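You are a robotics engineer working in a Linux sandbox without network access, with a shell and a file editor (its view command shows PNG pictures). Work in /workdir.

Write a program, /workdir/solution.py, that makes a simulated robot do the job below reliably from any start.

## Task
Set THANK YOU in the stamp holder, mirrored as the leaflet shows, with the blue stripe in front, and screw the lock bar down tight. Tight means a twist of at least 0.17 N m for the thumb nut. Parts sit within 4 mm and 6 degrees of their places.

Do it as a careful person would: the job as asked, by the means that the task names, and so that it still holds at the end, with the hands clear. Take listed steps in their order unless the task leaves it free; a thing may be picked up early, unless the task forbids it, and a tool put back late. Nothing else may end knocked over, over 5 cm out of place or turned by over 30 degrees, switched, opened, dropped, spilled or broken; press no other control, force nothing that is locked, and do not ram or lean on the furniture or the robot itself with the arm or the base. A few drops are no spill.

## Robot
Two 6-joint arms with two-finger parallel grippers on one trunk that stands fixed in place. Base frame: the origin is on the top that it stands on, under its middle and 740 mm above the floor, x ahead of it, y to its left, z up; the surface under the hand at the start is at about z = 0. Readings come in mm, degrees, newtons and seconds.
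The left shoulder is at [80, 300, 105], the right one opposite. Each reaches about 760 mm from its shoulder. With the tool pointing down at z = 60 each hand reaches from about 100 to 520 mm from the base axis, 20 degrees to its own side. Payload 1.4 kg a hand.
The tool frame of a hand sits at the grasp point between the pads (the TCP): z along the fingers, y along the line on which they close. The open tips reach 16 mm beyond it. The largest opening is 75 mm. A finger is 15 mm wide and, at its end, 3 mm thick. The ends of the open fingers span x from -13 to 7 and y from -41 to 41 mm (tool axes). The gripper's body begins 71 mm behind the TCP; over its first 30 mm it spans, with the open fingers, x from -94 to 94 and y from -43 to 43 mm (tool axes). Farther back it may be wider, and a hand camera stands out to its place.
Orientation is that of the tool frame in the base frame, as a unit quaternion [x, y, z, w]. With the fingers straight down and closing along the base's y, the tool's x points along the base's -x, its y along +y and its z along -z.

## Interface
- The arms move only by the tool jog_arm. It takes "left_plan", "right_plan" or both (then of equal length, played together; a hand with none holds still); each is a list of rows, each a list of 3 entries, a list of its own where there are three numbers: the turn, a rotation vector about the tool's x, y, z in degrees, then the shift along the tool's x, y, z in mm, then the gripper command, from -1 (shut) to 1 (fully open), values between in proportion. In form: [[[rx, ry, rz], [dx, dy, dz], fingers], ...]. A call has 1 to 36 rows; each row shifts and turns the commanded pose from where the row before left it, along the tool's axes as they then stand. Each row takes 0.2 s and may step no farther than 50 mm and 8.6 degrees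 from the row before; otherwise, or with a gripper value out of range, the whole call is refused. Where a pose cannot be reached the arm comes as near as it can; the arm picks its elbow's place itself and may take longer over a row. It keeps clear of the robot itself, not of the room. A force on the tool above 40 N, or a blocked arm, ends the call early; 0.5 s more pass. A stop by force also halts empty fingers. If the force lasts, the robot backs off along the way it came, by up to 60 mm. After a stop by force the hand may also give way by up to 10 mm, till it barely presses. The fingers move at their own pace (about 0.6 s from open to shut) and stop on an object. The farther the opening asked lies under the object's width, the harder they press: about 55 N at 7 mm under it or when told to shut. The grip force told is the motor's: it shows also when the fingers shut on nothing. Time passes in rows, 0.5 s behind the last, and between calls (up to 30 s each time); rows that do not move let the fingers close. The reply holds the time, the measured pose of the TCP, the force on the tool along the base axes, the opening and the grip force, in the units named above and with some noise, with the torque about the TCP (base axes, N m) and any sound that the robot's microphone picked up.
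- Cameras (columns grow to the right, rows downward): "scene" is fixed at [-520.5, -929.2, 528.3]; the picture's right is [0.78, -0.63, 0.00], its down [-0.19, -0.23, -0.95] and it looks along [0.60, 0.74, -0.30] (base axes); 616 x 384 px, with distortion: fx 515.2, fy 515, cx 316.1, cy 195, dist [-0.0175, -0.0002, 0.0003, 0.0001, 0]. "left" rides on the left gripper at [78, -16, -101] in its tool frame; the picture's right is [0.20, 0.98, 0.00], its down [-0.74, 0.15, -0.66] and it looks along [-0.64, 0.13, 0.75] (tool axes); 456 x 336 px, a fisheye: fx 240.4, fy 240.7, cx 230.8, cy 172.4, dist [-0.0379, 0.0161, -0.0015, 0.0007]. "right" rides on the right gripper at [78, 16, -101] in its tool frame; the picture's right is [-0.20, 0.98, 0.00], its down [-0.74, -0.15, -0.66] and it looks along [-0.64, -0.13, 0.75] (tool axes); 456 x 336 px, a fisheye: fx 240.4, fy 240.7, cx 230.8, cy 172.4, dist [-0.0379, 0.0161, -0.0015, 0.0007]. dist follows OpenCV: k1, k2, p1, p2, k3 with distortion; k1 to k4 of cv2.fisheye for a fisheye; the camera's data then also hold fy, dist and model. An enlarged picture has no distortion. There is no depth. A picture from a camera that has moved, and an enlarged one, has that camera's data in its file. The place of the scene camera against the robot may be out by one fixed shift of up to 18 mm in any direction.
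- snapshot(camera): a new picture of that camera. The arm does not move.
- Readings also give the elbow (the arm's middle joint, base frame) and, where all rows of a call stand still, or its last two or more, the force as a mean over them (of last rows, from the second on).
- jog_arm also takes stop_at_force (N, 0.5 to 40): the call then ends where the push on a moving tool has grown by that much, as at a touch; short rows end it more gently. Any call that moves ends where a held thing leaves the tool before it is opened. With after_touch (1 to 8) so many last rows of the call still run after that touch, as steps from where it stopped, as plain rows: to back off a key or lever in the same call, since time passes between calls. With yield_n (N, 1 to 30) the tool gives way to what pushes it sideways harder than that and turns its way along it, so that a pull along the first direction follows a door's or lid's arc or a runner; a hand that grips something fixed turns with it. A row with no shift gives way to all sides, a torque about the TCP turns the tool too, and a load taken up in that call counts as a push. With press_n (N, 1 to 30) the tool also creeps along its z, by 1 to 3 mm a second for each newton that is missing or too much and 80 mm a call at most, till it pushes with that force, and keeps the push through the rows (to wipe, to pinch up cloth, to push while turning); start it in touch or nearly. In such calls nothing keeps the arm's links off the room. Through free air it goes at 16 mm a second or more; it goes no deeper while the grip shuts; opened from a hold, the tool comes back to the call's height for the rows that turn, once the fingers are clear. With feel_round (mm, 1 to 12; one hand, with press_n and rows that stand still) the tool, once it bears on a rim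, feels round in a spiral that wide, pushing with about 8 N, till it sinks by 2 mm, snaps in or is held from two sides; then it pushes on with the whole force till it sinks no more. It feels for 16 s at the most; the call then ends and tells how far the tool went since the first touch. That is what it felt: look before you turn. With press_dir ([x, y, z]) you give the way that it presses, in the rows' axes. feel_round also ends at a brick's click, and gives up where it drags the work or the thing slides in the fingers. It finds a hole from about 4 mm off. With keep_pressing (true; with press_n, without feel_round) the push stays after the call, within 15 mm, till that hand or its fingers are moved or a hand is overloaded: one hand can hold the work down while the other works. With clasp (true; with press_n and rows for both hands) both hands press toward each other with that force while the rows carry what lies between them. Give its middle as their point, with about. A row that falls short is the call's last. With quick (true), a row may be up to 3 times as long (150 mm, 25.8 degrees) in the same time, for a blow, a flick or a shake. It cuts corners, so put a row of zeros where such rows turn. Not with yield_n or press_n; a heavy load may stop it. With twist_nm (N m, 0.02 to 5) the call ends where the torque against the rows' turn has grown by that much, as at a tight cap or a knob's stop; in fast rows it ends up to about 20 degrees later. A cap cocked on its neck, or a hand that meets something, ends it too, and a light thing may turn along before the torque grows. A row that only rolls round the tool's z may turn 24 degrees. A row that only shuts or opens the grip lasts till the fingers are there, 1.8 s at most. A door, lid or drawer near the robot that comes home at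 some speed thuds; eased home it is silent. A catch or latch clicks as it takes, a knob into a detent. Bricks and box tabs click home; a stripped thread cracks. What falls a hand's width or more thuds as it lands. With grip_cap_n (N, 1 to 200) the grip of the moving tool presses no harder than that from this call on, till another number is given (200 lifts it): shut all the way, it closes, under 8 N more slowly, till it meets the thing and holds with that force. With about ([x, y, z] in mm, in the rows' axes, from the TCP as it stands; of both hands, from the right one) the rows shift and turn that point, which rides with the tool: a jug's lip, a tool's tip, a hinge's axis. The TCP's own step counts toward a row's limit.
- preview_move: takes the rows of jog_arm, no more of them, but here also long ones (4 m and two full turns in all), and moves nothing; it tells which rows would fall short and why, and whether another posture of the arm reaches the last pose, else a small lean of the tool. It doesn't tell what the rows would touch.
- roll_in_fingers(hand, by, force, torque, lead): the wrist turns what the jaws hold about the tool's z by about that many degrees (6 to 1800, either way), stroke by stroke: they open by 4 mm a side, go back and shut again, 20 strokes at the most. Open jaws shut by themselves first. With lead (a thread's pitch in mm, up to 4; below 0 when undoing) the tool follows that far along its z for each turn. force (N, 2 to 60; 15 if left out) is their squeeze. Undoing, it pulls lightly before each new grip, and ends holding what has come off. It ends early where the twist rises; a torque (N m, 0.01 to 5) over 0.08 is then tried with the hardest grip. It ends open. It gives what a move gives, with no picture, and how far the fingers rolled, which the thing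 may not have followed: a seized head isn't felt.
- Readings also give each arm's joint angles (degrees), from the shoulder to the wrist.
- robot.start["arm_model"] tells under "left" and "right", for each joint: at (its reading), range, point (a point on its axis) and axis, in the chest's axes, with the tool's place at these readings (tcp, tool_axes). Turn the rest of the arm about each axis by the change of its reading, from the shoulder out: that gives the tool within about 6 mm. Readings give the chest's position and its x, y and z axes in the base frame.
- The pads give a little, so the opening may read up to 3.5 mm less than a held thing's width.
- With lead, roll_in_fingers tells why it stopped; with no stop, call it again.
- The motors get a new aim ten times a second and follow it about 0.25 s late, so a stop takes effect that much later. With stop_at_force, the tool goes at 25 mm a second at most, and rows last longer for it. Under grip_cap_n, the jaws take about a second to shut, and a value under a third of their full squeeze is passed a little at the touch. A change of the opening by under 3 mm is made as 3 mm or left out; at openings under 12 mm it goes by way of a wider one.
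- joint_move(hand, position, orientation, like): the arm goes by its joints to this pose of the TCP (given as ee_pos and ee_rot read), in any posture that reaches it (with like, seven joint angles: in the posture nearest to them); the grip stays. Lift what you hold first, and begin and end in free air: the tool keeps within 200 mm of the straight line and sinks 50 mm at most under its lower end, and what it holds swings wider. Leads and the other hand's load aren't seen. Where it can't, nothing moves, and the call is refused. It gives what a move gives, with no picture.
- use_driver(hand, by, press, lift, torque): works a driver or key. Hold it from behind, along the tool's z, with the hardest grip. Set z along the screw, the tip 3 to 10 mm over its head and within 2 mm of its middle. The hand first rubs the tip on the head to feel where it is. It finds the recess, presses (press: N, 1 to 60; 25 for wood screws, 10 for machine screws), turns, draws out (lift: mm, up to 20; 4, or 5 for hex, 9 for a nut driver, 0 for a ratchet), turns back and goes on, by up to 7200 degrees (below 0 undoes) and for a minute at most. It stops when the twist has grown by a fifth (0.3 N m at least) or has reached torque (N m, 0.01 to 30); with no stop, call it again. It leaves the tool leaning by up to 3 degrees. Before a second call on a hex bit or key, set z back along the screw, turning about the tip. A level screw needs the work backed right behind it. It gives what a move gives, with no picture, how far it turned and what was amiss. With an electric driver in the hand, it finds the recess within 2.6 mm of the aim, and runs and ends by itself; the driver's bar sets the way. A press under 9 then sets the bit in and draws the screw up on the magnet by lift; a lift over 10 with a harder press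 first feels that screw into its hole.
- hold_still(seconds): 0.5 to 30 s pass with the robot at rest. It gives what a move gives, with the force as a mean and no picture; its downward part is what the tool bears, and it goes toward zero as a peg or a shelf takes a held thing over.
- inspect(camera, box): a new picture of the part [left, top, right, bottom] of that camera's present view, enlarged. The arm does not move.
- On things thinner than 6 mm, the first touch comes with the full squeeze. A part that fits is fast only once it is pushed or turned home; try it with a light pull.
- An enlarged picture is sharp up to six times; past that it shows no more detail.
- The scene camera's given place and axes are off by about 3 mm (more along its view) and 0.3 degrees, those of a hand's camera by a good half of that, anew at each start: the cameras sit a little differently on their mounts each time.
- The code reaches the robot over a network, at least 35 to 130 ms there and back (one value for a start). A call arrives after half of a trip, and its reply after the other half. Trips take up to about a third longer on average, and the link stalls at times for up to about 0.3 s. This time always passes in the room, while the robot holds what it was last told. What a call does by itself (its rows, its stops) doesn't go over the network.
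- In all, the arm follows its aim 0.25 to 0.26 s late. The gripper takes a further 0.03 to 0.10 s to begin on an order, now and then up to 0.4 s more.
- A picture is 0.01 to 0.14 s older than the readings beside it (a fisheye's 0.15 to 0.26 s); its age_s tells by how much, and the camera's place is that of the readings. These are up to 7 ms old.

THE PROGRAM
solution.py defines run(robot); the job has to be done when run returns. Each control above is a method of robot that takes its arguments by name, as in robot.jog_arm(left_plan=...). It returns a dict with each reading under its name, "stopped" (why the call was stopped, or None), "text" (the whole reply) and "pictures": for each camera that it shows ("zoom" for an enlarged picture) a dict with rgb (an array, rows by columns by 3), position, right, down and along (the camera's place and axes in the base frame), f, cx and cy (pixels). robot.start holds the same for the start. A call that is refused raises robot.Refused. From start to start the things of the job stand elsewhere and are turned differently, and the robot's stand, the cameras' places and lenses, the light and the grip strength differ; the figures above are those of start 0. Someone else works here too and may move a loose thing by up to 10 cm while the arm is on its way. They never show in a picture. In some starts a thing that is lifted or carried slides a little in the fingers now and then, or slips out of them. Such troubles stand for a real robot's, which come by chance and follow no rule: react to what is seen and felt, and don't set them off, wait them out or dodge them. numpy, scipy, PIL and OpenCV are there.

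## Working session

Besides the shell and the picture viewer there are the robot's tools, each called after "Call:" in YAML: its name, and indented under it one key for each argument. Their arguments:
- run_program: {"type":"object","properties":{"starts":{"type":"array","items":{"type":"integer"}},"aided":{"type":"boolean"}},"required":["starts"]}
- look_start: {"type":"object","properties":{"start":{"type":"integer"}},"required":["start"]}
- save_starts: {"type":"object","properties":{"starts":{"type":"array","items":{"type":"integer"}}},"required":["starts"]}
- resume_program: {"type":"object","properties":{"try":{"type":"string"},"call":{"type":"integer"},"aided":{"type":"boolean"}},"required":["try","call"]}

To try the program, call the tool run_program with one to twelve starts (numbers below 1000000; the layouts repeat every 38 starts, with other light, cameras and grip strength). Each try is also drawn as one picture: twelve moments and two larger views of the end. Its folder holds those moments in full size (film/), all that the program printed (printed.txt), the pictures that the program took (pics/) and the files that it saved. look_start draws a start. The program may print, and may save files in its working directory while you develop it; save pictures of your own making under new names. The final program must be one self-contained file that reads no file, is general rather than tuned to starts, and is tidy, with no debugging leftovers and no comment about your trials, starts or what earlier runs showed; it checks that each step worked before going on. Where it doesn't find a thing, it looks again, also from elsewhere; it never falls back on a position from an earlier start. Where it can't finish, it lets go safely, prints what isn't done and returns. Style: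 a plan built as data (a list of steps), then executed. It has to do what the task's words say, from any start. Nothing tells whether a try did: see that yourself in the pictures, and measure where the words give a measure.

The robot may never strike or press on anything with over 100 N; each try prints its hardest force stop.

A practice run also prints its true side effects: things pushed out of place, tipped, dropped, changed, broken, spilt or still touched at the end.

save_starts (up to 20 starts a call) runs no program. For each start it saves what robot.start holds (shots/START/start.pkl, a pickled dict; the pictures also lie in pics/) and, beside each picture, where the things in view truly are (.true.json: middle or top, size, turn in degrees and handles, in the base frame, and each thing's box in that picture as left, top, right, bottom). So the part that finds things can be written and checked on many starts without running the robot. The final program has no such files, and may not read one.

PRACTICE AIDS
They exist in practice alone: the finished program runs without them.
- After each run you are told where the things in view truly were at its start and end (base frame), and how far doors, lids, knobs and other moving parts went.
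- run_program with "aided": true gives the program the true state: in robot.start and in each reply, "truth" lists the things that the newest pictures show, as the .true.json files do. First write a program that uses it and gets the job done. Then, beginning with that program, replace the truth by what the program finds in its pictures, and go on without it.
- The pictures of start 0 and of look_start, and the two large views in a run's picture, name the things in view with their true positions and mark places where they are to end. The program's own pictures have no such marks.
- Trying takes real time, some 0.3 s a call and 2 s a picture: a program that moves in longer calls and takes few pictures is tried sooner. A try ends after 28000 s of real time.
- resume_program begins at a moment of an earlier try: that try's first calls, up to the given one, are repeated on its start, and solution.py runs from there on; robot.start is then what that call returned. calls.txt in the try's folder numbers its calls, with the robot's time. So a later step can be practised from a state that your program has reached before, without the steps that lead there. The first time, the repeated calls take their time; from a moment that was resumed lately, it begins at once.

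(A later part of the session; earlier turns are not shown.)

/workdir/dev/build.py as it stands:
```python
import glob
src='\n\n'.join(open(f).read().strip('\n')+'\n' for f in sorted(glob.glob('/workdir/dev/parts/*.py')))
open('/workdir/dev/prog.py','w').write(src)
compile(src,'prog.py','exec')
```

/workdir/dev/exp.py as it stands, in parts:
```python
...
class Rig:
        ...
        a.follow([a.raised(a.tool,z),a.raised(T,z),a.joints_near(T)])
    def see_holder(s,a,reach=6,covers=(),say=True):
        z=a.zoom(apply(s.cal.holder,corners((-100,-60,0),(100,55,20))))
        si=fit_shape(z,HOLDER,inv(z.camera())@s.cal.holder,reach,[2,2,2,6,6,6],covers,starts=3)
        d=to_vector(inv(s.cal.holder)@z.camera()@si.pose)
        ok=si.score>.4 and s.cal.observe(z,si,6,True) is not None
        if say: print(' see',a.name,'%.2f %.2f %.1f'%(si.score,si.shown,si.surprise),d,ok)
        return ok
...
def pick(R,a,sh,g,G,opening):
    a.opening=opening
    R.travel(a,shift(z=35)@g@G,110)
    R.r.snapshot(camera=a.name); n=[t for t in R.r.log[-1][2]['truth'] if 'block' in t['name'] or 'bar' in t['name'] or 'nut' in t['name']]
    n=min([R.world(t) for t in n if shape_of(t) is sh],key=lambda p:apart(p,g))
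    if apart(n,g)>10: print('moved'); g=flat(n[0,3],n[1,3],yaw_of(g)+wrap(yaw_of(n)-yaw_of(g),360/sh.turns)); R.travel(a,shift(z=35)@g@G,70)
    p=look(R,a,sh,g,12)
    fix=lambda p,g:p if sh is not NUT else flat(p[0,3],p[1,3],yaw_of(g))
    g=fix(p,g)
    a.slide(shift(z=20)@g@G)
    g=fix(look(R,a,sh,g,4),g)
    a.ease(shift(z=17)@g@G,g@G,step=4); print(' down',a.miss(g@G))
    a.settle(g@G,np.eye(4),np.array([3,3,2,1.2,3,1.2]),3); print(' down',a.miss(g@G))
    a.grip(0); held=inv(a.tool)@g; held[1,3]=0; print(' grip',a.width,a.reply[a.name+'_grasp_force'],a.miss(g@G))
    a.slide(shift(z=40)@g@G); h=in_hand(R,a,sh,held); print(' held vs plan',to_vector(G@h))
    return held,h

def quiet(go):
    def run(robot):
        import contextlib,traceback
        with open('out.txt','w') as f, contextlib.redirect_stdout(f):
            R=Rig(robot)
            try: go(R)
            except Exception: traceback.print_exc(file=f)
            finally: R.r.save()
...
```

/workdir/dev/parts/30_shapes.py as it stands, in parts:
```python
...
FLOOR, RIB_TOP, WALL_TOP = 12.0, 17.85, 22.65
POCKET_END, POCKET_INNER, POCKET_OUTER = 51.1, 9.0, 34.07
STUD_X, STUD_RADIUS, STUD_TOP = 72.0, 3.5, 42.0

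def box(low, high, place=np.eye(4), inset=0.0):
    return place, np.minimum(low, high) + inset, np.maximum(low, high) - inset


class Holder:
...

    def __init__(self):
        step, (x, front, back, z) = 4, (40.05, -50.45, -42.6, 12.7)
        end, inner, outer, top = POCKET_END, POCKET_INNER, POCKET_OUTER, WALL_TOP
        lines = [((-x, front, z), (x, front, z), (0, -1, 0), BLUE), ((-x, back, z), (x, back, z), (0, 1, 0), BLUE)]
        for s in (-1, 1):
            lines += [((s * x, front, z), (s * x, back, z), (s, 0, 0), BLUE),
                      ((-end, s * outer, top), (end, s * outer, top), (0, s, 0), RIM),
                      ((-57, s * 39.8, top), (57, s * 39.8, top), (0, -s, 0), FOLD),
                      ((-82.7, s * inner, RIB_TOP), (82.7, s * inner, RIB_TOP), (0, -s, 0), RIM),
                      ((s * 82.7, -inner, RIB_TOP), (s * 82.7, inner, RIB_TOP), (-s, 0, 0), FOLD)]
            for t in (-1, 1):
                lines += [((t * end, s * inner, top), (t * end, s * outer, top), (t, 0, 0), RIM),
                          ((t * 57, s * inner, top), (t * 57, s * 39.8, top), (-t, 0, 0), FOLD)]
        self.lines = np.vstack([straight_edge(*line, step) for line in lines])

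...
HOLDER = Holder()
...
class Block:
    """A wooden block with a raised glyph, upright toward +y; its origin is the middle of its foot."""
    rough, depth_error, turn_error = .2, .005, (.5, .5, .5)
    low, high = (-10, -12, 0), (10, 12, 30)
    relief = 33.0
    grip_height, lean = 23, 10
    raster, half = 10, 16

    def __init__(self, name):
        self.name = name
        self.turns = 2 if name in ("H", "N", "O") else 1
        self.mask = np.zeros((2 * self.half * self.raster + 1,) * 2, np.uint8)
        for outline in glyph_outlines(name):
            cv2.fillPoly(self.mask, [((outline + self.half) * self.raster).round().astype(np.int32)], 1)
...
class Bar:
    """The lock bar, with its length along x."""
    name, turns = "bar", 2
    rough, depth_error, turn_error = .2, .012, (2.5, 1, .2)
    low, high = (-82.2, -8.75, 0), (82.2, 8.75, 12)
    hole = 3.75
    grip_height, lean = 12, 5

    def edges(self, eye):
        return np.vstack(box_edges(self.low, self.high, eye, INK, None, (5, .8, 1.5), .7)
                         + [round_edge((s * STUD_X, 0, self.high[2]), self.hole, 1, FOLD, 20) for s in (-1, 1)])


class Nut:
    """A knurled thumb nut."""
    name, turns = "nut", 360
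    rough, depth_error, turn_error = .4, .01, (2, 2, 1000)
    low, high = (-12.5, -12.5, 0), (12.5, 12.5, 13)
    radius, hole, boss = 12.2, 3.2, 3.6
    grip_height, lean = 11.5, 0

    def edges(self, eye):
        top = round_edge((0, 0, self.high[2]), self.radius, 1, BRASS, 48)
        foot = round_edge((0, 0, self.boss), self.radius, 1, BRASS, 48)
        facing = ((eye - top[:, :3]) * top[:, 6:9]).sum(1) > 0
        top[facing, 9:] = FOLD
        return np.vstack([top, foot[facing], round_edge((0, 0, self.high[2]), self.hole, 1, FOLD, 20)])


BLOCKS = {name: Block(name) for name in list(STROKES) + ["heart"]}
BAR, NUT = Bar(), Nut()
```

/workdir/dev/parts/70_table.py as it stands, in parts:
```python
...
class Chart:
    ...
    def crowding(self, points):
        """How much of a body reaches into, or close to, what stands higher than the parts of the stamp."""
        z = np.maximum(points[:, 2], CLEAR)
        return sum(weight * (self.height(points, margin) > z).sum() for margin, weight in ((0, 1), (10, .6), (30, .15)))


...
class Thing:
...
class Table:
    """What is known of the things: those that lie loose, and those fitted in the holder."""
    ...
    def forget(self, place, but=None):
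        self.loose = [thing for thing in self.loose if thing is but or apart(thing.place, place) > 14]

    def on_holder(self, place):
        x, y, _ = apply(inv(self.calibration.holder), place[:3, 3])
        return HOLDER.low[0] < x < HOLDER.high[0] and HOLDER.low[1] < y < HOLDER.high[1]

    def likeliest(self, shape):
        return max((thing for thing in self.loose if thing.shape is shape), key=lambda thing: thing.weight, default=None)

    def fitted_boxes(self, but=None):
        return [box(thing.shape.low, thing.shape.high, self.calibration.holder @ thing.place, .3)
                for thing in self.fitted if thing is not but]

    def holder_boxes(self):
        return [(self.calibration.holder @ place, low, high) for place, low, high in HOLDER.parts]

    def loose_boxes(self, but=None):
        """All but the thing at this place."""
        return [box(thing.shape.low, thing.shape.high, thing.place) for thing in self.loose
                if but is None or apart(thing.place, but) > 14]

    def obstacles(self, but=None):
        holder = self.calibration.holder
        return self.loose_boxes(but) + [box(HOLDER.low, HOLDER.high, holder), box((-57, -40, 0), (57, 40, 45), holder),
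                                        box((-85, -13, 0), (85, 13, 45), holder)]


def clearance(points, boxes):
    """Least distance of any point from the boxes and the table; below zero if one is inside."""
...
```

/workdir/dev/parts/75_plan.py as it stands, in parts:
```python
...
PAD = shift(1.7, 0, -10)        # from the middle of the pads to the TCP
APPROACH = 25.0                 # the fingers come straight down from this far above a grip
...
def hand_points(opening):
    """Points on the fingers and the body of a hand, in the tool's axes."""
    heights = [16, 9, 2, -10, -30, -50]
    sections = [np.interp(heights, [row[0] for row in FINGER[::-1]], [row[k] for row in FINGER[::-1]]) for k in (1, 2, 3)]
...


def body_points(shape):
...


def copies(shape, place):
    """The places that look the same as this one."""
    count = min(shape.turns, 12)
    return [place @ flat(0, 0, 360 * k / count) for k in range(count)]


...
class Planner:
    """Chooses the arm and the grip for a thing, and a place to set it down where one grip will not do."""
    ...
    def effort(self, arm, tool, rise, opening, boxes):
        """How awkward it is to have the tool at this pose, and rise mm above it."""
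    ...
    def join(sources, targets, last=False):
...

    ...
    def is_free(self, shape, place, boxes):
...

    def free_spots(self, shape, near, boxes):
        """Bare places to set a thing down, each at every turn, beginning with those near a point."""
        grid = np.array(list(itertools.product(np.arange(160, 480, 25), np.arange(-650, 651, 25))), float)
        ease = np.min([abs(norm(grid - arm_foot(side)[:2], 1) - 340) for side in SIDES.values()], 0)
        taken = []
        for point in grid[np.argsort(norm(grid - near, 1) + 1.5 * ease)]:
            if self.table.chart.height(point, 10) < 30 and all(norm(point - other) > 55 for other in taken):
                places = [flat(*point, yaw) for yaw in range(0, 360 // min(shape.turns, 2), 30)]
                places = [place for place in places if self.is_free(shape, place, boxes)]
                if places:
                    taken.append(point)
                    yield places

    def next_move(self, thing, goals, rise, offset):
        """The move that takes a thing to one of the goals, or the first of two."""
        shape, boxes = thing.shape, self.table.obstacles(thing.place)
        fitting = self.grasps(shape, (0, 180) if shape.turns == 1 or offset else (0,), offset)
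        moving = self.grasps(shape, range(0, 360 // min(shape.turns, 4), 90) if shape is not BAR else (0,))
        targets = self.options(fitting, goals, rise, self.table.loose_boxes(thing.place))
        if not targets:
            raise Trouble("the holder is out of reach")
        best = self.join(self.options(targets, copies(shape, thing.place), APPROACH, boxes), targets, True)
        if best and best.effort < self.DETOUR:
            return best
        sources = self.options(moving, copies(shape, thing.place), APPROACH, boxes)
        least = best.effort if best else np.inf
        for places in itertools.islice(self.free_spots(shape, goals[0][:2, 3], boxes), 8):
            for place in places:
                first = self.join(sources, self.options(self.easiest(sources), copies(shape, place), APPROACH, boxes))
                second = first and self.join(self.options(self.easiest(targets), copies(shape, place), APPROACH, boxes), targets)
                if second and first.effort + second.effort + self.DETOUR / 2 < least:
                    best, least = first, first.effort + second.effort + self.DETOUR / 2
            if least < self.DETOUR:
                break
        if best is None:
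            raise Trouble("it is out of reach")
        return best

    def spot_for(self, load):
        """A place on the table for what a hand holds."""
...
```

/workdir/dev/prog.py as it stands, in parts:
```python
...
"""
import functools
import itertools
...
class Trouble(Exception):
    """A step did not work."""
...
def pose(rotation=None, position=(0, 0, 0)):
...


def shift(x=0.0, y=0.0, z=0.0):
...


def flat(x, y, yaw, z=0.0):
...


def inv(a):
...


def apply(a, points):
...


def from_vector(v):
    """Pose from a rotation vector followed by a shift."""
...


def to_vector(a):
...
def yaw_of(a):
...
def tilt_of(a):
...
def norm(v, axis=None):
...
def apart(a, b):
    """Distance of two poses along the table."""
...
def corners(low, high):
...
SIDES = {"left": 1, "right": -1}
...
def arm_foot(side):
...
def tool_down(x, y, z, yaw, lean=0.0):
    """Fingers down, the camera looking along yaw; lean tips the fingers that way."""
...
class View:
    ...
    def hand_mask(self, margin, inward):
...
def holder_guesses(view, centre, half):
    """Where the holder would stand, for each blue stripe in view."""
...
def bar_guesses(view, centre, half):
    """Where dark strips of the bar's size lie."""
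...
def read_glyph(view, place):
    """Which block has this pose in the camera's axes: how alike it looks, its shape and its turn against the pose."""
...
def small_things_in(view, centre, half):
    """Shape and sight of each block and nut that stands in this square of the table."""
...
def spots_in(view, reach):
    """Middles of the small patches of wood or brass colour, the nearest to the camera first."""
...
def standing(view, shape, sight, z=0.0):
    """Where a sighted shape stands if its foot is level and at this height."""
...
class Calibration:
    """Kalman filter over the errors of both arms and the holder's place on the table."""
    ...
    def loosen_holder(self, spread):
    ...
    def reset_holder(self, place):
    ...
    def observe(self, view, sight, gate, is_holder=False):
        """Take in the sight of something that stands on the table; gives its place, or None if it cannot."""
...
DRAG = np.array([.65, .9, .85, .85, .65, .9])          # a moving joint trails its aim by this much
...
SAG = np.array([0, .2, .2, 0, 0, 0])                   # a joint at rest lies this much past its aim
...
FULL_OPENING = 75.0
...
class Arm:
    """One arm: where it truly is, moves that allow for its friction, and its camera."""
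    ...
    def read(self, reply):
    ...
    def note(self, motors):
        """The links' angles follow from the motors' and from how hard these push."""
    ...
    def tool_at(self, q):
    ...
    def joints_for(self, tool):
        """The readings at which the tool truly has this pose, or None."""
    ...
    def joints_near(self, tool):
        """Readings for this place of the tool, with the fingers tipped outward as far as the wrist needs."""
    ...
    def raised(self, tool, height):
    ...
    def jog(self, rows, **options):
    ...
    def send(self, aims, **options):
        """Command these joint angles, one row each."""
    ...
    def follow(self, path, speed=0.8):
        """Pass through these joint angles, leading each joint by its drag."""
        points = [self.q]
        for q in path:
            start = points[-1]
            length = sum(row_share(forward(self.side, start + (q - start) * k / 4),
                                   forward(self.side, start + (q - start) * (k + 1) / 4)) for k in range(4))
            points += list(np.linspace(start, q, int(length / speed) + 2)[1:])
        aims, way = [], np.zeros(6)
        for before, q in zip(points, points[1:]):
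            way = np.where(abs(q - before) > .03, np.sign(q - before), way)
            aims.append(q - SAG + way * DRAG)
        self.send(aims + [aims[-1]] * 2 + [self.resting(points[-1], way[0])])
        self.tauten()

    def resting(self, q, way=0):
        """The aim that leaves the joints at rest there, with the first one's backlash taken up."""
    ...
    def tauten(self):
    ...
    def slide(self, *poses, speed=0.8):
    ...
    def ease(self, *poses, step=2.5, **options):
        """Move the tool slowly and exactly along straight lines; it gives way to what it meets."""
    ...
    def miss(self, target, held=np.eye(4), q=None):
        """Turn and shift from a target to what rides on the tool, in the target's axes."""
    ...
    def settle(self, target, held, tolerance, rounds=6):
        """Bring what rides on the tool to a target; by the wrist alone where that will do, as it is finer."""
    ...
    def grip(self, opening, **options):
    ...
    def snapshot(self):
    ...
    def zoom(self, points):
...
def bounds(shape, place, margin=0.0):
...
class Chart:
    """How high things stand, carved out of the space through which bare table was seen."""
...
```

```bash
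cd /workdir && python - <<'E'
s=open('dev/parts/75_plan.py').read()
s=s.replace("(0, 180) if shape.turns == 1 or offset else (0,), offset)","(0, 180), offset)")
s=s.replace("range(0, 360 // min(shape.turns, 4), 90) if shape is not BAR else (0,))","shape.grips)")
s=s.replace("360 // min(shape.turns, 2), 30)","360 // shape.turns, 30)")
s=s.replace('''    count = min(shape.turns, 12)
    return [place @ flat(0, 0, 360 * k / count) for k in range(count)]''','''    return [place @ flat(0, 0, turn) for turn in range(0, 360, 360 // shape.turns)]''')
open('dev/parts/75_plan.py','w').write(s)
s=open('dev/parts/30_shapes.py').read()
s=s.replace("grip_height, lean = 23, 10","grips, grip_height, lean = (0, 90, 180, 270), 23, 10").replace("grip_height, lean = 12, 5","grips, grip_height, lean = (0,), 12, 5").replace("grip_height, lean = 11.5, 0","grips, grip_height, lean = (0,), 11.5, 0").replace('"nut", 360','"nut", 12')
open('dev/parts/30_shapes.py','w').write(s)
E
cat > dev/parts/80_look.py <<'E'
# ----------------------------------------------------------------- looking

def in_camera(view, boxes):
    to_camera = inv(view.camera())
    return [(to_camera @ place, low, high) for place, low, high in boxes]


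def square(centre, half):
    return corners((*(centre - half), 0), (*(centre + half), Block.relief))


class Load:
    """A thing in the fingers; its pose is kept against the hand's camera."""

    def __init__(self, arm, shape, held):
        self.arm, self.shape, self.taken, self.width = arm, shape, held, arm.width
        self.local = inv(arm.camera_on_tool) @ held
        self.cov = np.diag(np.array([.35, .7, .5, .8, 1.2, .9]) ** 2)

    @property
    def held(self):
        return self.arm.camera_on_tool @ self.local

    @property
    def place(self):
        return self.arm.tool @ self.held

    def is_there(self):
        return self.arm.width > self.width - 6

    def look(self):
        """Measure how it sits in the fingers."""
        arm, shape = self.arm, self.shape
        if not self.is_there():
            raise Trouble("it slipped out")
        view = arm.zoom(bounds(shape, self.place, 10))
        view.hand = view.hand_mask(0, -3)
        fingers = [box((-20, side * (arm.width / 2 - .4), -30), (8, side * (arm.width / 2 + 9), 16.5), view.tool)
                   for side in (-1, 1)]
        across = abs(self.held[1, :3])
        spread = np.r_[1.5 + 2.5 * across, 3 - across]
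        sight = fit_shape(view, shape, self.local, 4, spread, fingers, starts=4)
        if sight.score < .42:
            sight = max(sight, fit_shape(view, shape, self.local, 10, 2.5 * spread, fingers, starts=8), key=lambda s: s.score)
        if sight.score < .3:
            raise Trouble("it has shifted in the fingers")
        change = to_vector(inv(self.local) @ sight.pose)
        if change @ np.linalg.solve(self.cov + sight.cov, change) > 20:
            self.cov += np.diag(np.r_[.3 + 6 * across, 4 - 3.7 * across] ** 2)
        gain = self.cov @ np.linalg.inv(self.cov + sight.cov)
        self.local = self.local @ from_vector(gain @ change)
        self.cov += np.diag(np.r_[.05 + .15 * across, .1 - .05 * across] ** 2) - gain @ self.cov


class Eyes:
    """Looks through the hands' cameras, and keeps the table and the calibration up to date."""

    def __init__(self, table):
        self.table, self.calibration, self.has_holder = table, table.calibration, False

    def find_holder(self, arm, view, centre, half):
        """Look for the holder by its stripe."""
        guesses = holder_guesses(view, centre, half)
        for pair in zip(guesses[::2], guesses[1::2]):
            close = arm.zoom(np.vstack([bounds(HOLDER, guess, 10) for guess in pair]))
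            if close is None:
                continue
            to_camera = inv(close.camera())
            sights = [fit_shape(close, HOLDER, to_camera @ guess, 12, (4, 4, 4, 10, 10, 20),
                                [box(t.shape.low, t.shape.high, to_camera @ guess @ t.place) for t in self.table.fitted], 3)
                      for guess in pair]
            sight = max(sights, key=lambda s: s.score)
            if sight.score < .42 or sight.shown < .3:
                continue
            if self.has_holder and self.calibration.observe(close, sight, 6, True) is not None:
                return True
            before = self.calibration.mean.copy(), self.calibration.cov.copy()
            self.calibration.reset_holder(close.camera() @ sight.pose)
            if self.calibration.observe(close, sight, 6, True) is not None:
                self.has_holder = True
                return True
            self.calibration.mean, self.calibration.cov = before
        return False

    def see_holder(self, arm, covers=(), reach=5):
        """Measure the hand's place against the holder."""
        holder = self.calibration.holder
        view = arm.zoom(bounds(HOLDER, holder, 12))
        if view is not None:
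            covers = in_camera(view, list(covers) + self.table.fitted_boxes() + self.table.loose_boxes())
            sight = fit_shape(view, HOLDER, inv(view.camera()) @ holder, reach, (2, 2, 2, 6, 6, 6), covers, starts=2)
            if sight.score > .35 and self.calibration.observe(view, sight, 5, True) is not None:
                return
            self.calibration.loosen_holder(2)
            if sight.score > .42 and self.calibration.observe(view, sight, 6, True) is not None:
                return
        if not self.find_holder(arm, arm.snapshot(), holder[:2, 3], 220):
            raise Trouble("the holder is not where it was")

    def see_bars(self, arm, view, centre, half):
        """View and sight of the bar, wherever a dark strip turns out to be it."""
        for guess in bar_guesses(view, centre, half):
            close = arm.zoom(bounds(BAR, guess, 20))
            if close is not None:
                sight = fit_shape(close, BAR, inv(close.camera()) @ guess, 10, (2, 2, 4, 6, 6, 6), starts=2)
                if sight.score > .42 and sight.shown > .5:
                    yield close, BAR, sight

    def see_small_things(self, arm, centre, half):
        view = arm.zoom(square(centre, half))
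        return [] if view is None else [(view, *found) for found in small_things_in(view, centre, half + 20)]

    def measure(self, arm, shape, place, reach=5):
        """The exact place of a thing that lies about there, or None."""
        view = arm.zoom(bounds(shape, place, 2 * reach))
        if view is None:
            return None
        covers = in_camera(view, self.table.loose_boxes(place) + self.table.holder_boxes())
        sight = fit_shape(view, shape, inv(view.camera()) @ place, reach, (2, 2, 4, 5, 5, 5), covers, starts=3)
        return self.calibration.observe(view, sight, 7) if sight.score > .4 else None

    def look_over(self, arm, centre, half, for_bar=False):
        """Note what lies in a square of the table; gives those things."""
        found = self.see_small_things(arm, centre, half)
        if for_bar:
            found += self.see_bars(arm, arm.snapshot(), centre, half + 130)
        things = []
        for view, shape, sight in found:
            place = standing(view.camera(), shape, sight)
            if not self.table.on_holder(place) and self.calibration.observe(view, sight, 7) is not None:
                things.append(self.table.note(shape, standing(view.camera(), shape, sight), 2 * sight.score))
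        return things

    def scan(self, arm, seen):
        """Search all that a raised camera shows; adds the camera, shape and sight of what it finds to seen."""
        view = arm.snapshot()
        below = view.camera()[:2, 3]
        self.find_holder(arm, view, below, 400)
        known = [standing(camera(), shape, sight)[:2, 3] for camera, shape, sight in seen]
        spots = [spot for spot in spots_in(view, 360) if sum(norm(spot - place) < 25 for place in known) < 2]
        found = list(self.see_bars(arm, view, below, 420))
        for _ in range(5):
            if spots:
                group = np.array([spot for spot in spots if abs(spot - spots[0]).max() < 120])
                centre = (group.min(0) + group.max(0)) / 2
                found += self.see_small_things(arm, centre, 125)
                spots = [spot for spot in spots[1:] if abs(spot - centre).max() > 100]
        for close, shape, sight in found:
            if not self.table.on_holder(standing(close.camera(), shape, sight)) and \
                    self.calibration.observe(close, sight, 7) is not None:
                seen.append((close.camera, shape, sight))
        return view
E
cat > dev/parts/85_job.py <<'E'
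# ----------------------------------------------------------------- the job

def folded(swing, glance=0):
    """Joint angles of a raised, drawn-in arm; at glance 1 or -1 its camera looks straight down, inward or outward."""
    return np.array([swing, -5, 90 + 7 * abs(glance), 84, 90 - 35 * glance, 90 * glance], float)


PARKED = folded(-35)
SURVEY = [(-35, -1), (0, -1), (35, -1), (65, -1), (35, 1), (0, 1), (-35, 1), (-65, 1)]
STILL = [np.zeros(6)] * 2


class Job:
    """The skills that the plan's steps are made of."""

    def __init__(self, robot):
        self.robot, self.calibration = robot, Calibration()
        self.arms = [Arm(robot, name, self.calibration) for name in SIDES]
        self.table = Table(self.calibration)
        self.eyes, self.planner = Eyes(self.table), Planner(self.table, self.arms)
        self.arm, self.load, self.surveys = None, None, 0

    @property
    def holder(self):
        return self.calibration.holder

    # Getting about

    def moving_points(self, arm):
        points = hand_points(arm.width)
        return np.vstack([points, apply(self.load.held, body_points(self.load.shape))]) if self.load else points

    def rise(self, arm):
        """Go straight up till the hand and its load are above the parts of the stamp."""
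        missing = CLEAR - apply(arm.tool, self.moving_points(arm))[:, 2].min()
        if missing > 0:
            arm.follow([arm.joints_near(shift(z=z) @ arm.tool) for z in np.linspace(0, missing, 5)[1:]], .25)

    def travel(self, arm, goal):
        """Go to these joint angles by the way that keeps best clear of everything."""
        self.use(arm)
        self.rise(arm)
        points = self.moving_points(arm)

        def risk(route):
            ends = route if route[0] is not goal else [arm.q, goal]
            stops = [apply(arm.tool_at(q), points) for a, b in zip(ends, ends[1:]) for q in np.linspace(a, b, 9)]
            return sum(self.table.chart.crowding(p) + max(CLEAR - 8 - p[:, 2].min(), 0) for p in stops)

        routes = [[goal]]
        for height in (130, 170, 215):
            with contextlib.suppress(Trouble):
                ends = arm.raised(arm.tool, height), arm.raised(arm.tool_at(goal), height)
                routes += [list(ends), [ends[0], folded(ends[0][0]), folded(ends[1][0]), ends[1]]]
        route = min(routes, key=lambda route: risk(route) + .3 * len(route))
        arm.follow(route + [goal])

    def use(self, arm):
        """Only one arm works at a time; the other waits folded."""
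        if self.arm not in (arm, None):
            self.travel(self.arm, PARKED)
        self.arm = arm

    # Finding the things

    def unfold(self):
        for arm in self.arms:
            arm.opening = 0
            arm.follow([arm.raised(arm.tool, 170), folded(arm.q[0]), PARKED])

    def survey(self):
        """Look over the whole table from above, from other places each time."""
        self.use(None)
        offset = (0, 17, -12, 8)[self.surveys % 4]
        self.surveys += 1
        views, seen = [], []
        for arm in self.arms:
            arm.opening = 0
            for swing, glance in SURVEY:
                arm.follow([folded(swing + offset, glance)])
                views.append(self.eyes.scan(arm, seen))
            arm.follow([PARKED])
        if not self.eyes.has_holder:
            raise Trouble("no holder to be seen")
        self.table.loose = []
        for camera, shape, sight in seen:
            self.table.note(shape, standing(camera(), shape, sight), sight.score)
        self.table.chart = Chart(views, [(thing.shape, thing.place) for thing in self.table.loose] + [(HOLDER, self.holder)])

    def calibrate(self):
        """Each arm looks at the holder from three sides, which tells how it differs from its readings."""
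        for arm in self.arms:
            x, y = self.holder[:2, 3] - arm_foot(arm.side)[:2]
            if np.hypot(x, y) < 560:
                for roll, z in ((0, 120), (-70, 95), (70, 95)):
                    arm.opening = FULL_OPENING
                    self.travel(arm, arm.joints_near(tool_down(*self.holder[:2, 3], z, np.degrees(np.arctan2(y, x)) + roll)))
                    self.eyes.see_holder(arm, reach=10)

    def locate(self, shape):
        if self.table.likeliest(shape) is None:
            self.survey()
        if self.table.likeliest(shape) is None:
            raise Trouble("it is nowhere to be seen")
        return self.table.likeliest(shape)

    # Taking and setting down

    def approach(self, thing, move):
        """Go above a thing and look; tells whether it lies as the move expects."""
        arm, shape = move.grasp.arm, thing.shape
        self.use(arm)
        arm.opening = move.grasp.width + 16
        self.travel(arm, arm.joints_near(shift(z=CLEAR - 5) @ move.source @ move.grasp.pose))
        self.table.loose.remove(thing)
        for half in (55, 140):
            found = [other for other in self.eyes.look_over(arm, thing.place[:2, 3], half, shape is BAR) if other.shape is shape]
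            for other in found:
                place = min(copies(shape, other.place), key=lambda place: abs(yaw_of(inv(move.source) @ place)))
                if apart(place, move.source) < 15 and abs(yaw_of(inv(move.source) @ place)) < 16:
                    self.table.forget(place, but=other)
                    move.source = place if shape is not NUT else flat(*place[:2, 3], yaw_of(move.source))
                    return True
        return False

    def take(self, shape, move):
        arm, grasp = move.grasp.arm, move.grasp
        gap = clearance(apply(move.source @ grasp.pose, hand_points(grasp.width + 8)), self.table.obstacles(move.source))
        arm.opening = grasp.width + 8 + 2 * np.clip((gap - 2) / 2, 0, 3)
        arm.slide(shift(z=APPROACH) @ move.source @ grasp.pose, speed=.4)
        place = self.eyes.measure(arm, shape, move.source)
        if place is None:
            raise Trouble("it is not there any more")
        place = flat(*place[:2, 3], yaw_of(move.source if shape is NUT else place))
        tool = place @ grasp.pose
        arm.ease(shift(z=APPROACH - 4) @ tool, shift(z=APPROACH - 5) @ tool, tool, step=4)
        if abs(arm.tool[2, 3] - tool[2, 3]) < 6:
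            arm.settle(place, inv(grasp.pose), np.array([3, 3, 3, 1.5, 1.5, 1.5]), 2)
        if abs(arm.miss(place, inv(grasp.pose))[3:]).max() > 4:
            raise Trouble("the fingers did not get round it")
        arm.grip(0, grip_cap_n=200)
        if not -4 < arm.width - grasp.width < 1.5:
            raise Trouble("the grip missed it")
        held = inv(arm.tool) @ place
        held[1, 3] -= apply(held, (0, 0, shape.grip_height))[1]
        self.table.forget(place)
        self.load = Load(arm, shape, held)

    def let_go(self, gap):
        """Open the fingers by this much on each side, and lift the hand."""
        arm = self.arm
        arm.grip(arm.width + 1 + 2 * gap)
        self.load = None
        self.rise(arm)

    def set_down(self, place):
        load, arm = self.load, self.arm
        self.travel(arm, arm.joints_near(shift(z=CLEAR) @ place @ inv(load.held)))
        load.look()
        self.eyes.look_over(arm, place[:2, 3], 70)
        if not self.planner.is_free(load.shape, place, self.table.obstacles()):
            raise Trouble("its place on the table is taken")
        arm.follow([arm.joints_near(shift(z=z) @ place @ inv(load.held)) for z in (45, 30, 15)], .3)
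        arm.ease(shift(z=-2) @ place @ inv(load.held), step=4)
        if load.place[2, 3] > 4:
            raise Trouble("it did not reach the table")
        self.table.note(load.shape, flat(*load.place[:2, 3], yaw_of(load.place)), 10)
        self.let_go(5)

    def fetch(self, shape, goals, rise, offset=0.0):
        """Get a thing into a hand so that it can go to one of the goals in the holder; gives that goal."""
        for _ in range(7):
            thing = self.locate(shape)
            move = self.planner.next_move(thing, [self.holder @ goal for goal in goals], rise, offset)
            goal = inv(self.holder) @ move.target
            try:
                if not self.approach(thing, move):
                    continue
                self.take(shape, move)
            except Trouble:
                self.planner.failed.append((move.grasp.arm, move.source @ move.grasp.pose))
                raise
            if move.last:
                return goal
            self.set_down(move.target)
        raise Trouble("it cannot be got hold of")

    # Fitting the parts

    def carrying(self, goal):
        """The pose of the tool that has the load at this place in the holder."""
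        return self.holder @ goal @ inv(self.load.held)

    def height(self):
        return self.load.place[2, 3]

    def aim(self):
        """Look at the load and at the holder under it."""
        load = self.load
        load.look()
        slid = to_vector(inv(load.taken) @ load.held)
        if norm(slid[:3]) > 14 or norm(slid[3:] + np.cross(np.radians(slid[:3]), (0, 0, load.shape.grip_height))) > 6:
            raise Trouble("it has shifted in the fingers")
        self.eyes.see_holder(load.arm, [box(load.shape.low, load.shape.high, load.place)])

    def check_block(self, arm, shape, place):
        """Where a block stands in its pocket, or None if it is not properly in."""
        view = arm.zoom(bounds(shape, self.holder @ place, 12))
        covers = in_camera(view, self.table.fitted_boxes() + self.table.holder_boxes())
        sight = fit_shape(view, shape, inv(view.camera()) @ self.holder @ place, 4, (2, 2, 3, 3, 2, 3), covers, starts=4)
        seen = inv(self.holder) @ standing(view.camera(), shape, sight, FLOOR)
        off = to_vector(inv(place) @ seen)
        if read_glyph(view, sight.pose)[0] > .7 and abs(off[3]) < 3.2 and abs(off[4]) < 2.2 and abs(off[2]) < 4.5:
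            return flat(seen[0, 3], place[1, 3], 0, FLOOR)
        return None

    def set_block(self, name, row, x):
        """Stand a block in a pocket: down beside its neighbour onto the rib, out to the wall, then down and home."""
        shape, middle = BLOCKS[name], row * (POCKET_INNER + POCKET_OUTER) / 2
        beside = [thing.place[0, 3] for thing in self.table.fitted if thing.place[1, 3] * row > 0]
        neighbour = min(beside, key=lambda other: abs(other - x), default=x + 50)
        away = np.sign(x - neighbour)
        high = neighbour + away * max(abs(x - neighbour), 24)
        low = np.clip(high, -LAST_LANE, LAST_LANE)
        high = high if beside else low
        self.fetch(shape, [shift(x, middle, FLOOR)], 38, 2 * away)
        arm = self.arm

        def at(along, outward, z):
            return self.carrying(shift(along, middle + row * outward, z))

        self.travel(arm, arm.joints_near(at(high, -2.5, CLEAR)))
        for _ in range(4):
            self.aim()
            arm.ease(at(high, -2.5, 51), step=4, fading=3)
            self.aim()
            arm.ease(at(high, -2.5, 48), at(high, -2.5, 27), fading=2)
            if self.height() < 33:
                arm.ease(at(low, -2.5, 26), at(low, -2.5, 25), at(low, -2.5, 16), at(low, 2, 15.5), at(low, 2, 9),
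                         at(x + 1.5, 1.5, 9))
                if self.height() < FLOOR + 3:
                    break
            arm.ease(at(low, -1, 30), at(high, -1, 51), step=4, fading=2)
        else:
            raise Trouble("it does not go in")
        place = shift((inv(self.holder) @ self.load.place)[0, 3], middle, FLOOR)
        self.let_go(6.5)
        self.eyes.see_holder(arm, [box(shape.low, shape.high, self.holder @ place)])
        place = self.check_block(arm, shape, place)
        if place is None:
            raise Trouble("it does not sit in its pocket")
        self.table.fitted.append(Thing(shape, place))

    def thread_on(self, goal, tolerance):
        """Bring the hole or holes of the load over the studs, and feel them onto them."""
        arm = self.arm

        def over(height):
            return shift(z=STUD_TOP + height - goal[2, 3]) @ goal

        self.travel(arm, arm.joints_near(self.carrying(over(CLEAR - STUD_TOP))))
        self.aim()
        for _ in range(7):
            arm.ease(self.carrying(over(7)), step=4, fading=4)
            self.aim()
            arm.ease(self.carrying(over(2)))
            arm.settle(self.holder @ over(2), self.load.held, tolerance, 3)
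            with contextlib.suppress(Interrupted):
                arm.jog(STILL, press_n=8, feel_round=4, press_dir=(-arm.tool[2, :3]).tolist())
            arm.aim = None
            if self.height() < STUD_TOP - 3:
                arm.ease(self.carrying(over(-7)), fading=4)
                if self.height() < STUD_TOP - 3:
                    return
            arm.ease(shift(z=STUD_TOP + 6 - self.height()) @ arm.tool, step=3, fading=1)
        raise Trouble("it does not go on")

    def height_of(self, arm, shape, place):
        """At what height a thing on the studs has its foot."""
        view = arm.zoom(bounds(shape, self.holder @ place, 12))
        covers = in_camera(view, self.table.fitted_boxes())
        guess = inv(view.camera()) @ self.holder @ place
        sight = fit_shape(view, shape, guess, 8, (2, 2, 2, 2, 2, 8), covers, starts=4)
        return (view.camera() @ sight.pose)[2, 3] if sight.score > .3 else None

    def set_bar(self):
        goal = self.fetch(BAR, [shift(z=STUD_TOP - 6)], 14)
        self.thread_on(goal, np.array([2, 1, .35, .7, .7, 1.2]))
        self.let_go(2)
        self.height_of(self.arm, BAR, shift(z=RIB_TOP))
        self.table.fitted.append(Thing(BAR, shift(z=RIB_TOP)))

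    def set_nut(self, x):
        goal = self.fetch(NUT, [flat(x, 0, yaw, THREAD_TOP) for yaw in (0, -25, 25)], 14)
        self.thread_on(goal, np.array([2, 2, 8, .7, .7, 1.2]))
        self.let_go(5)
        self.height_of(self.arm, NUT, shift(x, 0, THREAD_TOP))
        self.table.fitted.append(Thing(NUT, shift(x, 0, THREAD_TOP)))

    # Screwing down

    def round_stud(self, nut, yaw, lift=0.0):
        """The pose of the tool that has the pads round a nut; yaw counts from the holder's rib."""
        return self.holder @ nut.place @ tool_down(0, 0, NUT.grip_height + lift, yaw) @ PAD

    def best_stroke(self, nut):
        """The arm, and the turns at which it begins and ends a stroke, with the fingers clear of the blocks."""
        best = (-np.inf,)
        for arm in self.arms:
            x, y = (self.holder @ nut.place)[:2, 3] - arm_foot(arm.side)[:2]
            yaws = np.degrees(np.arctan2(y, x)) - yaw_of(self.holder) + np.arange(115, -116, -5)
            efforts = np.array([self.planner.effort(arm, self.round_stud(nut, yaw), 12, 34, []) for yaw in yaws])
            aslant = np.maximum(abs(wrap(yaws, 180)) - 25, 0)
            for i, j in itertools.combinations(range(len(yaws)), 2):
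                worth = yaws[i] - yaws[j] - 1.5 * (aslant[i] + aslant[j]) - 10 * efforts[i:j + 1].max()
                best = max(best, (worth, arm, yaws[i], yaws[j]), key=lambda option: option[0])
        if best[0] < 0:
            raise Trouble("the nut is out of reach")
        return best[1:]

    def twist(self, arm, nut, start, end, step):
        """Turn the hand clockwise round the stud; gives the torque that it then bears."""
        yaws = np.linspace(start, end, int((start - end) / step) + 2)
        arm.drag([arm.joints_for(self.round_stud(nut, yaw, (yaw - start) / 360 * PITCH)) for yaw in yaws[1:]])
        return arm.reply[arm.name + "_ft_torque"][2]

    def regrip(self, arm, nut, yaw, force, look):
        arm.opening = 2 * NUT.radius + 8
        if arm is not self.arm or apart(arm.tool, self.round_stud(nut, yaw)) > 12:
            self.travel(arm, arm.joints_near(self.round_stud(nut, yaw, 30)))
        else:
            arm.grip(arm.opening)
            arm.follow([arm.joints_near(shift(z=15) @ arm.tool)], .4)
            now = yaw + wrap(yaw_of(inv(self.round_stud(nut, yaw) @ tool_down(0, 0, 0, 0)) @ arm.tool @ tool_down(0, 0, 0, 0)) + 90) - 90
            arm.follow([arm.joints_near(self.round_stud(nut, turn, 15)) for turn in np.linspace(now, yaw, 8)], 1)
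        if look:
            self.eyes.see_holder(arm)
        arm.ease(self.round_stud(nut, yaw, 11), self.round_stud(nut, yaw, 10), self.round_stud(nut, yaw), step=4, fading=5)
        if abs(arm.miss(self.round_stud(nut, yaw))[3:]).max() > 4:
            raise Trouble("the fingers did not get round the nut")
        arm.grip(0, grip_cap_n=force)
        if not -4 < arm.width - 2 * NUT.radius < 1.5:
            raise Trouble("the grip missed the nut")

    def tighten(self, x):
        """Run a nut down with a light grip, which slips when it seats; then pull it tight with a hard one."""
        nut = next(thing for thing in self.table.fitted if thing.shape is NUT and thing.place[0, 3] == x)
        arm, start, end = self.best_stroke(nut)
        for stroke in range(int(9 * 360 / (start - end))):
            self.regrip(arm, nut, start, 28, stroke % 3 == 0)
            self.twist(arm, nut, start, end, 8)
            nut.place[2, 3] = max(nut.place[2, 3] - (start - end) / 360 * PITCH, RIB_TOP + BAR.high[2])
            if abs(arm.lead[5]) > 2.0 and nut.place[2, 3] < THREAD_TOP - 3:
                break
        self.regrip(arm, nut, start, 200, True)
        for yaw in np.arange(start, start - 40, -4):
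            if self.twist(arm, nut, yaw, yaw - 4, 1) > .42:
                break
        arm.grip(2 * NUT.radius + 8)
        self.rise(arm)

    def finish(self):
        self.use(None)

    def recover(self):
        """Get the working hand free and clear, setting down what it holds."""
        arm = self.arm
        if arm is None:
            return
        arm.read(self.robot.hold_still(seconds=.5))
        if self.load and not self.load.is_there():
            self.load = None
        if self.load:
            self.set_down(self.planner.spot_for(self.load))
        elif arm.opening == 0:
            self.let_go(4)
        self.rise(arm)
E
cat > dev/parts/90_run.py <<'E'
# ---------------------------------------------------------------- the plan

BACK, FRONT = 1, -1
PLAN = [
    ("raise the arms", Job.unfold),
    ("find the parts", Job.survey),
    ("measure the arms against the holder", Job.calibrate),
    ("set T", Job.set_block, "T", BACK, 41.1),
    ("set H", Job.set_block, "H", BACK, 21.1),
    ("set A", Job.set_block, "A", BACK, 1.1),
    ("set N", Job.set_block, "N", BACK, -18.9),
    ("set K", Job.set_block, "K", BACK, -38.9),
    ("set Y", Job.set_block, "Y", FRONT, 16.0),
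    ("set O", Job.set_block, "O", FRONT, -4.0),
    ("set U", Job.set_block, "U", FRONT, -24.0),
    ("set the right heart", Job.set_block, "heart", FRONT, 41.1),
    ("set the left heart", Job.set_block, "heart", FRONT, -38.9),
    ("put the lock bar on", Job.set_bar),
    ("put the right nut on", Job.set_nut, STUD_X),
    ("put the left nut on", Job.set_nut, -STUD_X),
    ("tighten the right nut", Job.tighten, STUD_X),
    ("tighten the left nut", Job.tighten, -STUD_X),
    ("take the hands away", Job.finish),
]
ATTEMPTS = 4


def carry_out(job, title, skill, *arguments):
    """Try a step till it works; tells whether it did."""
    for _ in range(ATTEMPTS):
        try:
            skill(job, *arguments)
            return True
        except (Trouble, job.robot.Refused) as trouble:
            print(f"{title}: {trouble}")
        for _ in range(ATTEMPTS):
            with contextlib.suppress(Trouble, job.robot.Refused):
                job.recover()
                break
    return False


def run(robot):
    job = Job(robot)
    for done, step in enumerate(PLAN):
        if not carry_out(job, *step):
            print("Not done:", "; ".join(title for title, *_ in PLAN[done:-1]))
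            carry_out(job, *PLAN[-1])
            return
    print("THANK YOU is set and the lock bar is tight.")
E
python - <<'E'
s=open('/workdir/dev/parts/60_arm.py').read()
s=s.replace('''        aims, way = [], np.zeros(6)
        for before, q in zip(points, points[1:]):
            way = np.where(abs(q - before) > .03, np.sign(q - before), way)
            aims.append(q - SAG + way * DRAG)
        self.send(aims + [aims[-1]] * 2 + [self.resting(points[-1], way[0])])
        self.tauten()
''','''        aims, way = self.leading(points)
        self.send(aims + [aims[-1]] * 2 + [self.resting(points[-1], way[0])])
        self.tauten()

    def drag(self, path):
        """Pass through these joint angles, one row each, and keep on pulling."""
        aims, _ = self.leading([self.q] + path)
        self.send(aims + [aims[-1]] * 3)

    @staticmethod
    def leading(points):
        aims, way = [], np.zeros(6)
        for before, q in zip(points, points[1:]):
            way = np.where(abs(q - before) > .03, np.sign(q - before), way)
            aims.append(q - SAG + way * DRAG)
        return aims, way
''')
open('/workdir/dev/parts/60_arm.py','w').write(s)
s=open('/workdir/dev/parts/30_shapes.py').read()
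s=s.replace("STUD_X, STUD_RADIUS, STUD_TOP = 72.0, 3.5, 42.0","LAST_LANE = 38.7     # a block passes the end wall safely with its middle no farther out\nSTUD_X, STUD_TOP = 72.0, 42.0\nTHREAD_TOP, PITCH = 36.0, 1.0   # a nut drops onto its stud till its foot is this high")
open('/workdir/dev/parts/30_shapes.py','w').write(s)
s=open('/workdir/dev/parts/10_geometry.py').read()
s=s.replace("import functools","import contextlib\nimport functools")
open('/workdir/dev/parts/10_geometry.py','w').write(s)
E
cat > dev/trace.py <<'E'
"""dev wrapper: runs prog.run with a trace in out.txt, a picture-free log.pkl"""
import sys,pickle,re,time,contextlib,traceback,functools,resource
import numpy as np, cv2
cv2.setNumThreads(1)
np.set_printoptions(precision=1,suppress=True,linewidth=200)
class Log:
    def __init__(s,robot):
        s.r=robot; s.start=robot.start; s.Refused=robot.Refused; s.log=[]; s.n=0; s.clock=0; s.pics=0; s.truth=[]; s.f=open('log.pkl','wb'); s.add('start',{},robot.start)
    def add(s,n,k,r):
        r=dict(r)
        if r.get('pictures'): r['pictures']={c:dict(p,rgb=cv2.imencode('.jpg',p['rgb'],[1,97,cv2.IMWRITE_JPEG_SAMPLING_FACTOR,cv2.IMWRITE_JPEG_SAMPLING_FACTOR_444])[1]) for c,p in r['pictures'].items()}
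        pickle.dump((n,k,r,None),s.f); s.f.flush()
    def __getattr__(s,n):
        def f(**k):
            try: r=getattr(s.r,n)(**k)
            except s.Refused as e: print('   REFUSED',n,e); raise
            s.n+=1; s.add(n,k,r); s.clock=r.get('clock',s.clock)
            if n in('snapshot','inspect'): s.pics+=1; s.truth=r.get('truth') or []
            else:
                odd=[l for l in r['text'].split('\n') if l.strip() and not re.match(r'(clock|left_|right_|chest|left joints allow|right joints allow)',l) and not re.match(r'(done|ran|moved)\b[^;:]*$',l)]
                if odd: print('   #%d %s:'%(s.n,n),' | '.join(odd)[:300])
            return r
        return f
def traced(P,script=None):
    def run(robot):
        out=sys.stdout
        with open('out.txt','w',buffering=1) as f, contextlib.redirect_stdout(f):
            R=Log(robot); import hooks; hooks.install(P,R)
            try: (script or P.run)(R)
            except Exception: traceback.print_exc(file=f); print('CRASH',file=out)
            print('END clock %.0f calls %d pics %d cpu %.0f mem %d'%(R.clock,R.n,R.pics,time.process_time(),resource.getrusage(0).ru_maxrss//1000))
        print(open('out.txt').read().strip().split('\n')[-2][:100])
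    return run
E
mv dev/trace.py dev/tracer.py
cat > dev/hooks.py <<'E'
import numpy as np, functools
def install(P,R):
    J={}
    def wrap(cls,name,before=None,after=None):
        f=getattr(cls,name)
        def g(*a,**k):
            if before: before(*a,**k)
            r=f(*a,**k)
            if after: after(r,*a,**k)
            return r
        setattr(cls,name,g)
    say=lambda *a:print('%4d %4.0f'%(R.n,R.clock),*a)
    xyy=lambda p:'(%.0f %.0f %.0f)'%(p[0,3],p[1,3],P.yaw_of(p))
    wrap(P.Job,'__init__',None,lambda r,j,*a:J.update(j=j))
    co=P.carry_out
    def carry_out(job,title,*a):
        say('=====',title); return co(job,title,*a)
    P.carry_out=carry_out
    def tr(name):
        H=[t for t in R.truth if 'holder' in t['name']]
        if not H: return ''
        H=P.flat(*H[0]['centre'][:2],H[0]['yaw'])@P.shift(y=3.5); o=[]
        for t in R.truth:
            n=t['name'].replace('letter ','').replace(' block','').replace('lock ','').replace('thumb ','')
            p=P.inv(H)@P.flat(*t['centre'][:2],t['yaw'],t['centre'][2])
            if n.lower()==name.lower() and abs(p[0,3])<100 and abs(p[1,3])<60: o.append('%s[%.0f %.0f %.0f y%.0f t%.0f]'%(n,*p[:3,3],P.yaw_of(p),t['tilt']))
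        return 'TRUE '+' '.join(o)
    J['tr']=tr
    def surveyed(r,j): say('holder',xyy(j.holder),' '.join('%s%s%.1f'%(t.shape.name,xyy(t.place),t.weight) for t in j.table.loose),'pics',R.pics)
    wrap(P.Job,'survey',None,surveyed)
    def planned(m,pl,thing,*a):
        g=m.grasp; t=g.pose@P.tool_down(0,0,0,0)
        say('move',thing.shape.name,g.arm.name,'turn %.0f lean %.0f'%(P.yaw_of(t),P.tilt_of(t)*np.sign(np.cos(np.radians(P.yaw_of(t)))*g.pose[0,2]+np.sin(np.radians(P.yaw_of(t)))*g.pose[1,2]+1e-9)),xyy(m.source),'->',xyy(m.target),'effort %.1f'%m.effort,'last' if m.last else 'DETOUR')
    wrap(P.Planner,'next_move',None,planned)
    wrap(P.Job,'approach',None,lambda r,j,t,m:r or say('NOT THERE',t.shape.name))
    wrap(P.Job,'take',None,lambda r,j,s,m:say(' took w%.1f'%j.arm.width,P.to_vector(m.grasp.pose@j.load.held)))
    fs=P.fit_shape
    def fit_shape(view,shape,guess,*a,**k):
        s=fs(view,shape,guess,*a,**k); J['fit']=(s,P.to_vector(P.inv(guess)@s.pose)); return s
    P.fit_shape=fit_shape
    last=lambda:'%.2f %.2f s%.1f %s'%(J['fit'][0].score,J['fit'][0].shown,J['fit'][0].surprise,J['fit'][1])
    wrap(P.Load,'look',None,lambda r,l:say('  load',last(),P.to_vector(P.inv(l.taken)@l.held)))
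    wrap(P.Eyes,'see_holder',None,lambda r,*a,**k:say('  holder',last()))
    wrap(P.Eyes,'find_holder',None,lambda r,e,a,*b:r and say('  find_holder',a.name,last(),xyy(e.calibration.holder)))
    wrap(P.Eyes,'measure',None,lambda r,*a,**k:say('  measure',last()))
    def eased(r,arm,*a,**k):
        j=J['j']
        if j.load: say('  at',P.to_vector(P.inv(j.holder)@j.load.place) if P.apart(j.holder,j.load.place)<100 else j.load.place[:3,3])
    wrap(P.Arm,'ease',None,eased)
    wrap(P.Job,'check_block',None,lambda r,j,a,s,p:say(' check',last(),'OK %.1f'%r[0,3] if r is not None else 'BAD',tr(s.name)))
    wrap(P.Job,'height_of',None,lambda r,j,a,s,p:say(' height',last(),r,tr(s.name)))
    wrap(P.Job,'best_stroke',None,lambda r,*a:say(' stroke',r[0].name,r[1:]))
    wrap(P.Job,'twist',None,lambda r,j,a,n,*b:say('  twist tz %.2f lead %.2f grip %.0f z %.1f'%(r,a.lead[5],a.reply[a.name+'_grasp_force'],n.place[2,3]),tr('nut')))
    wrap(P.Job,'recover',lambda j:say('RECOVER'))
    def jogged(r,arm,rows,**k):
        if 'feel_round' in k: eased(r,arm)
    wrap(P.Arm,'jog',None,jogged)
    return J
E
cat > solution.py <<'E'
import sys; sys.path.insert(0,'/workdir/dev')
import prog, tracer
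run=tracer.traced(prog)
E
cp runs/026_start9/solution.py dev/sol_026.py; python dev/build.py && cd dev && python -c "import prog" && python -m pyflakes prog.py 2>&1 | head
```

```text
python3.13: No module named pyflakes
```

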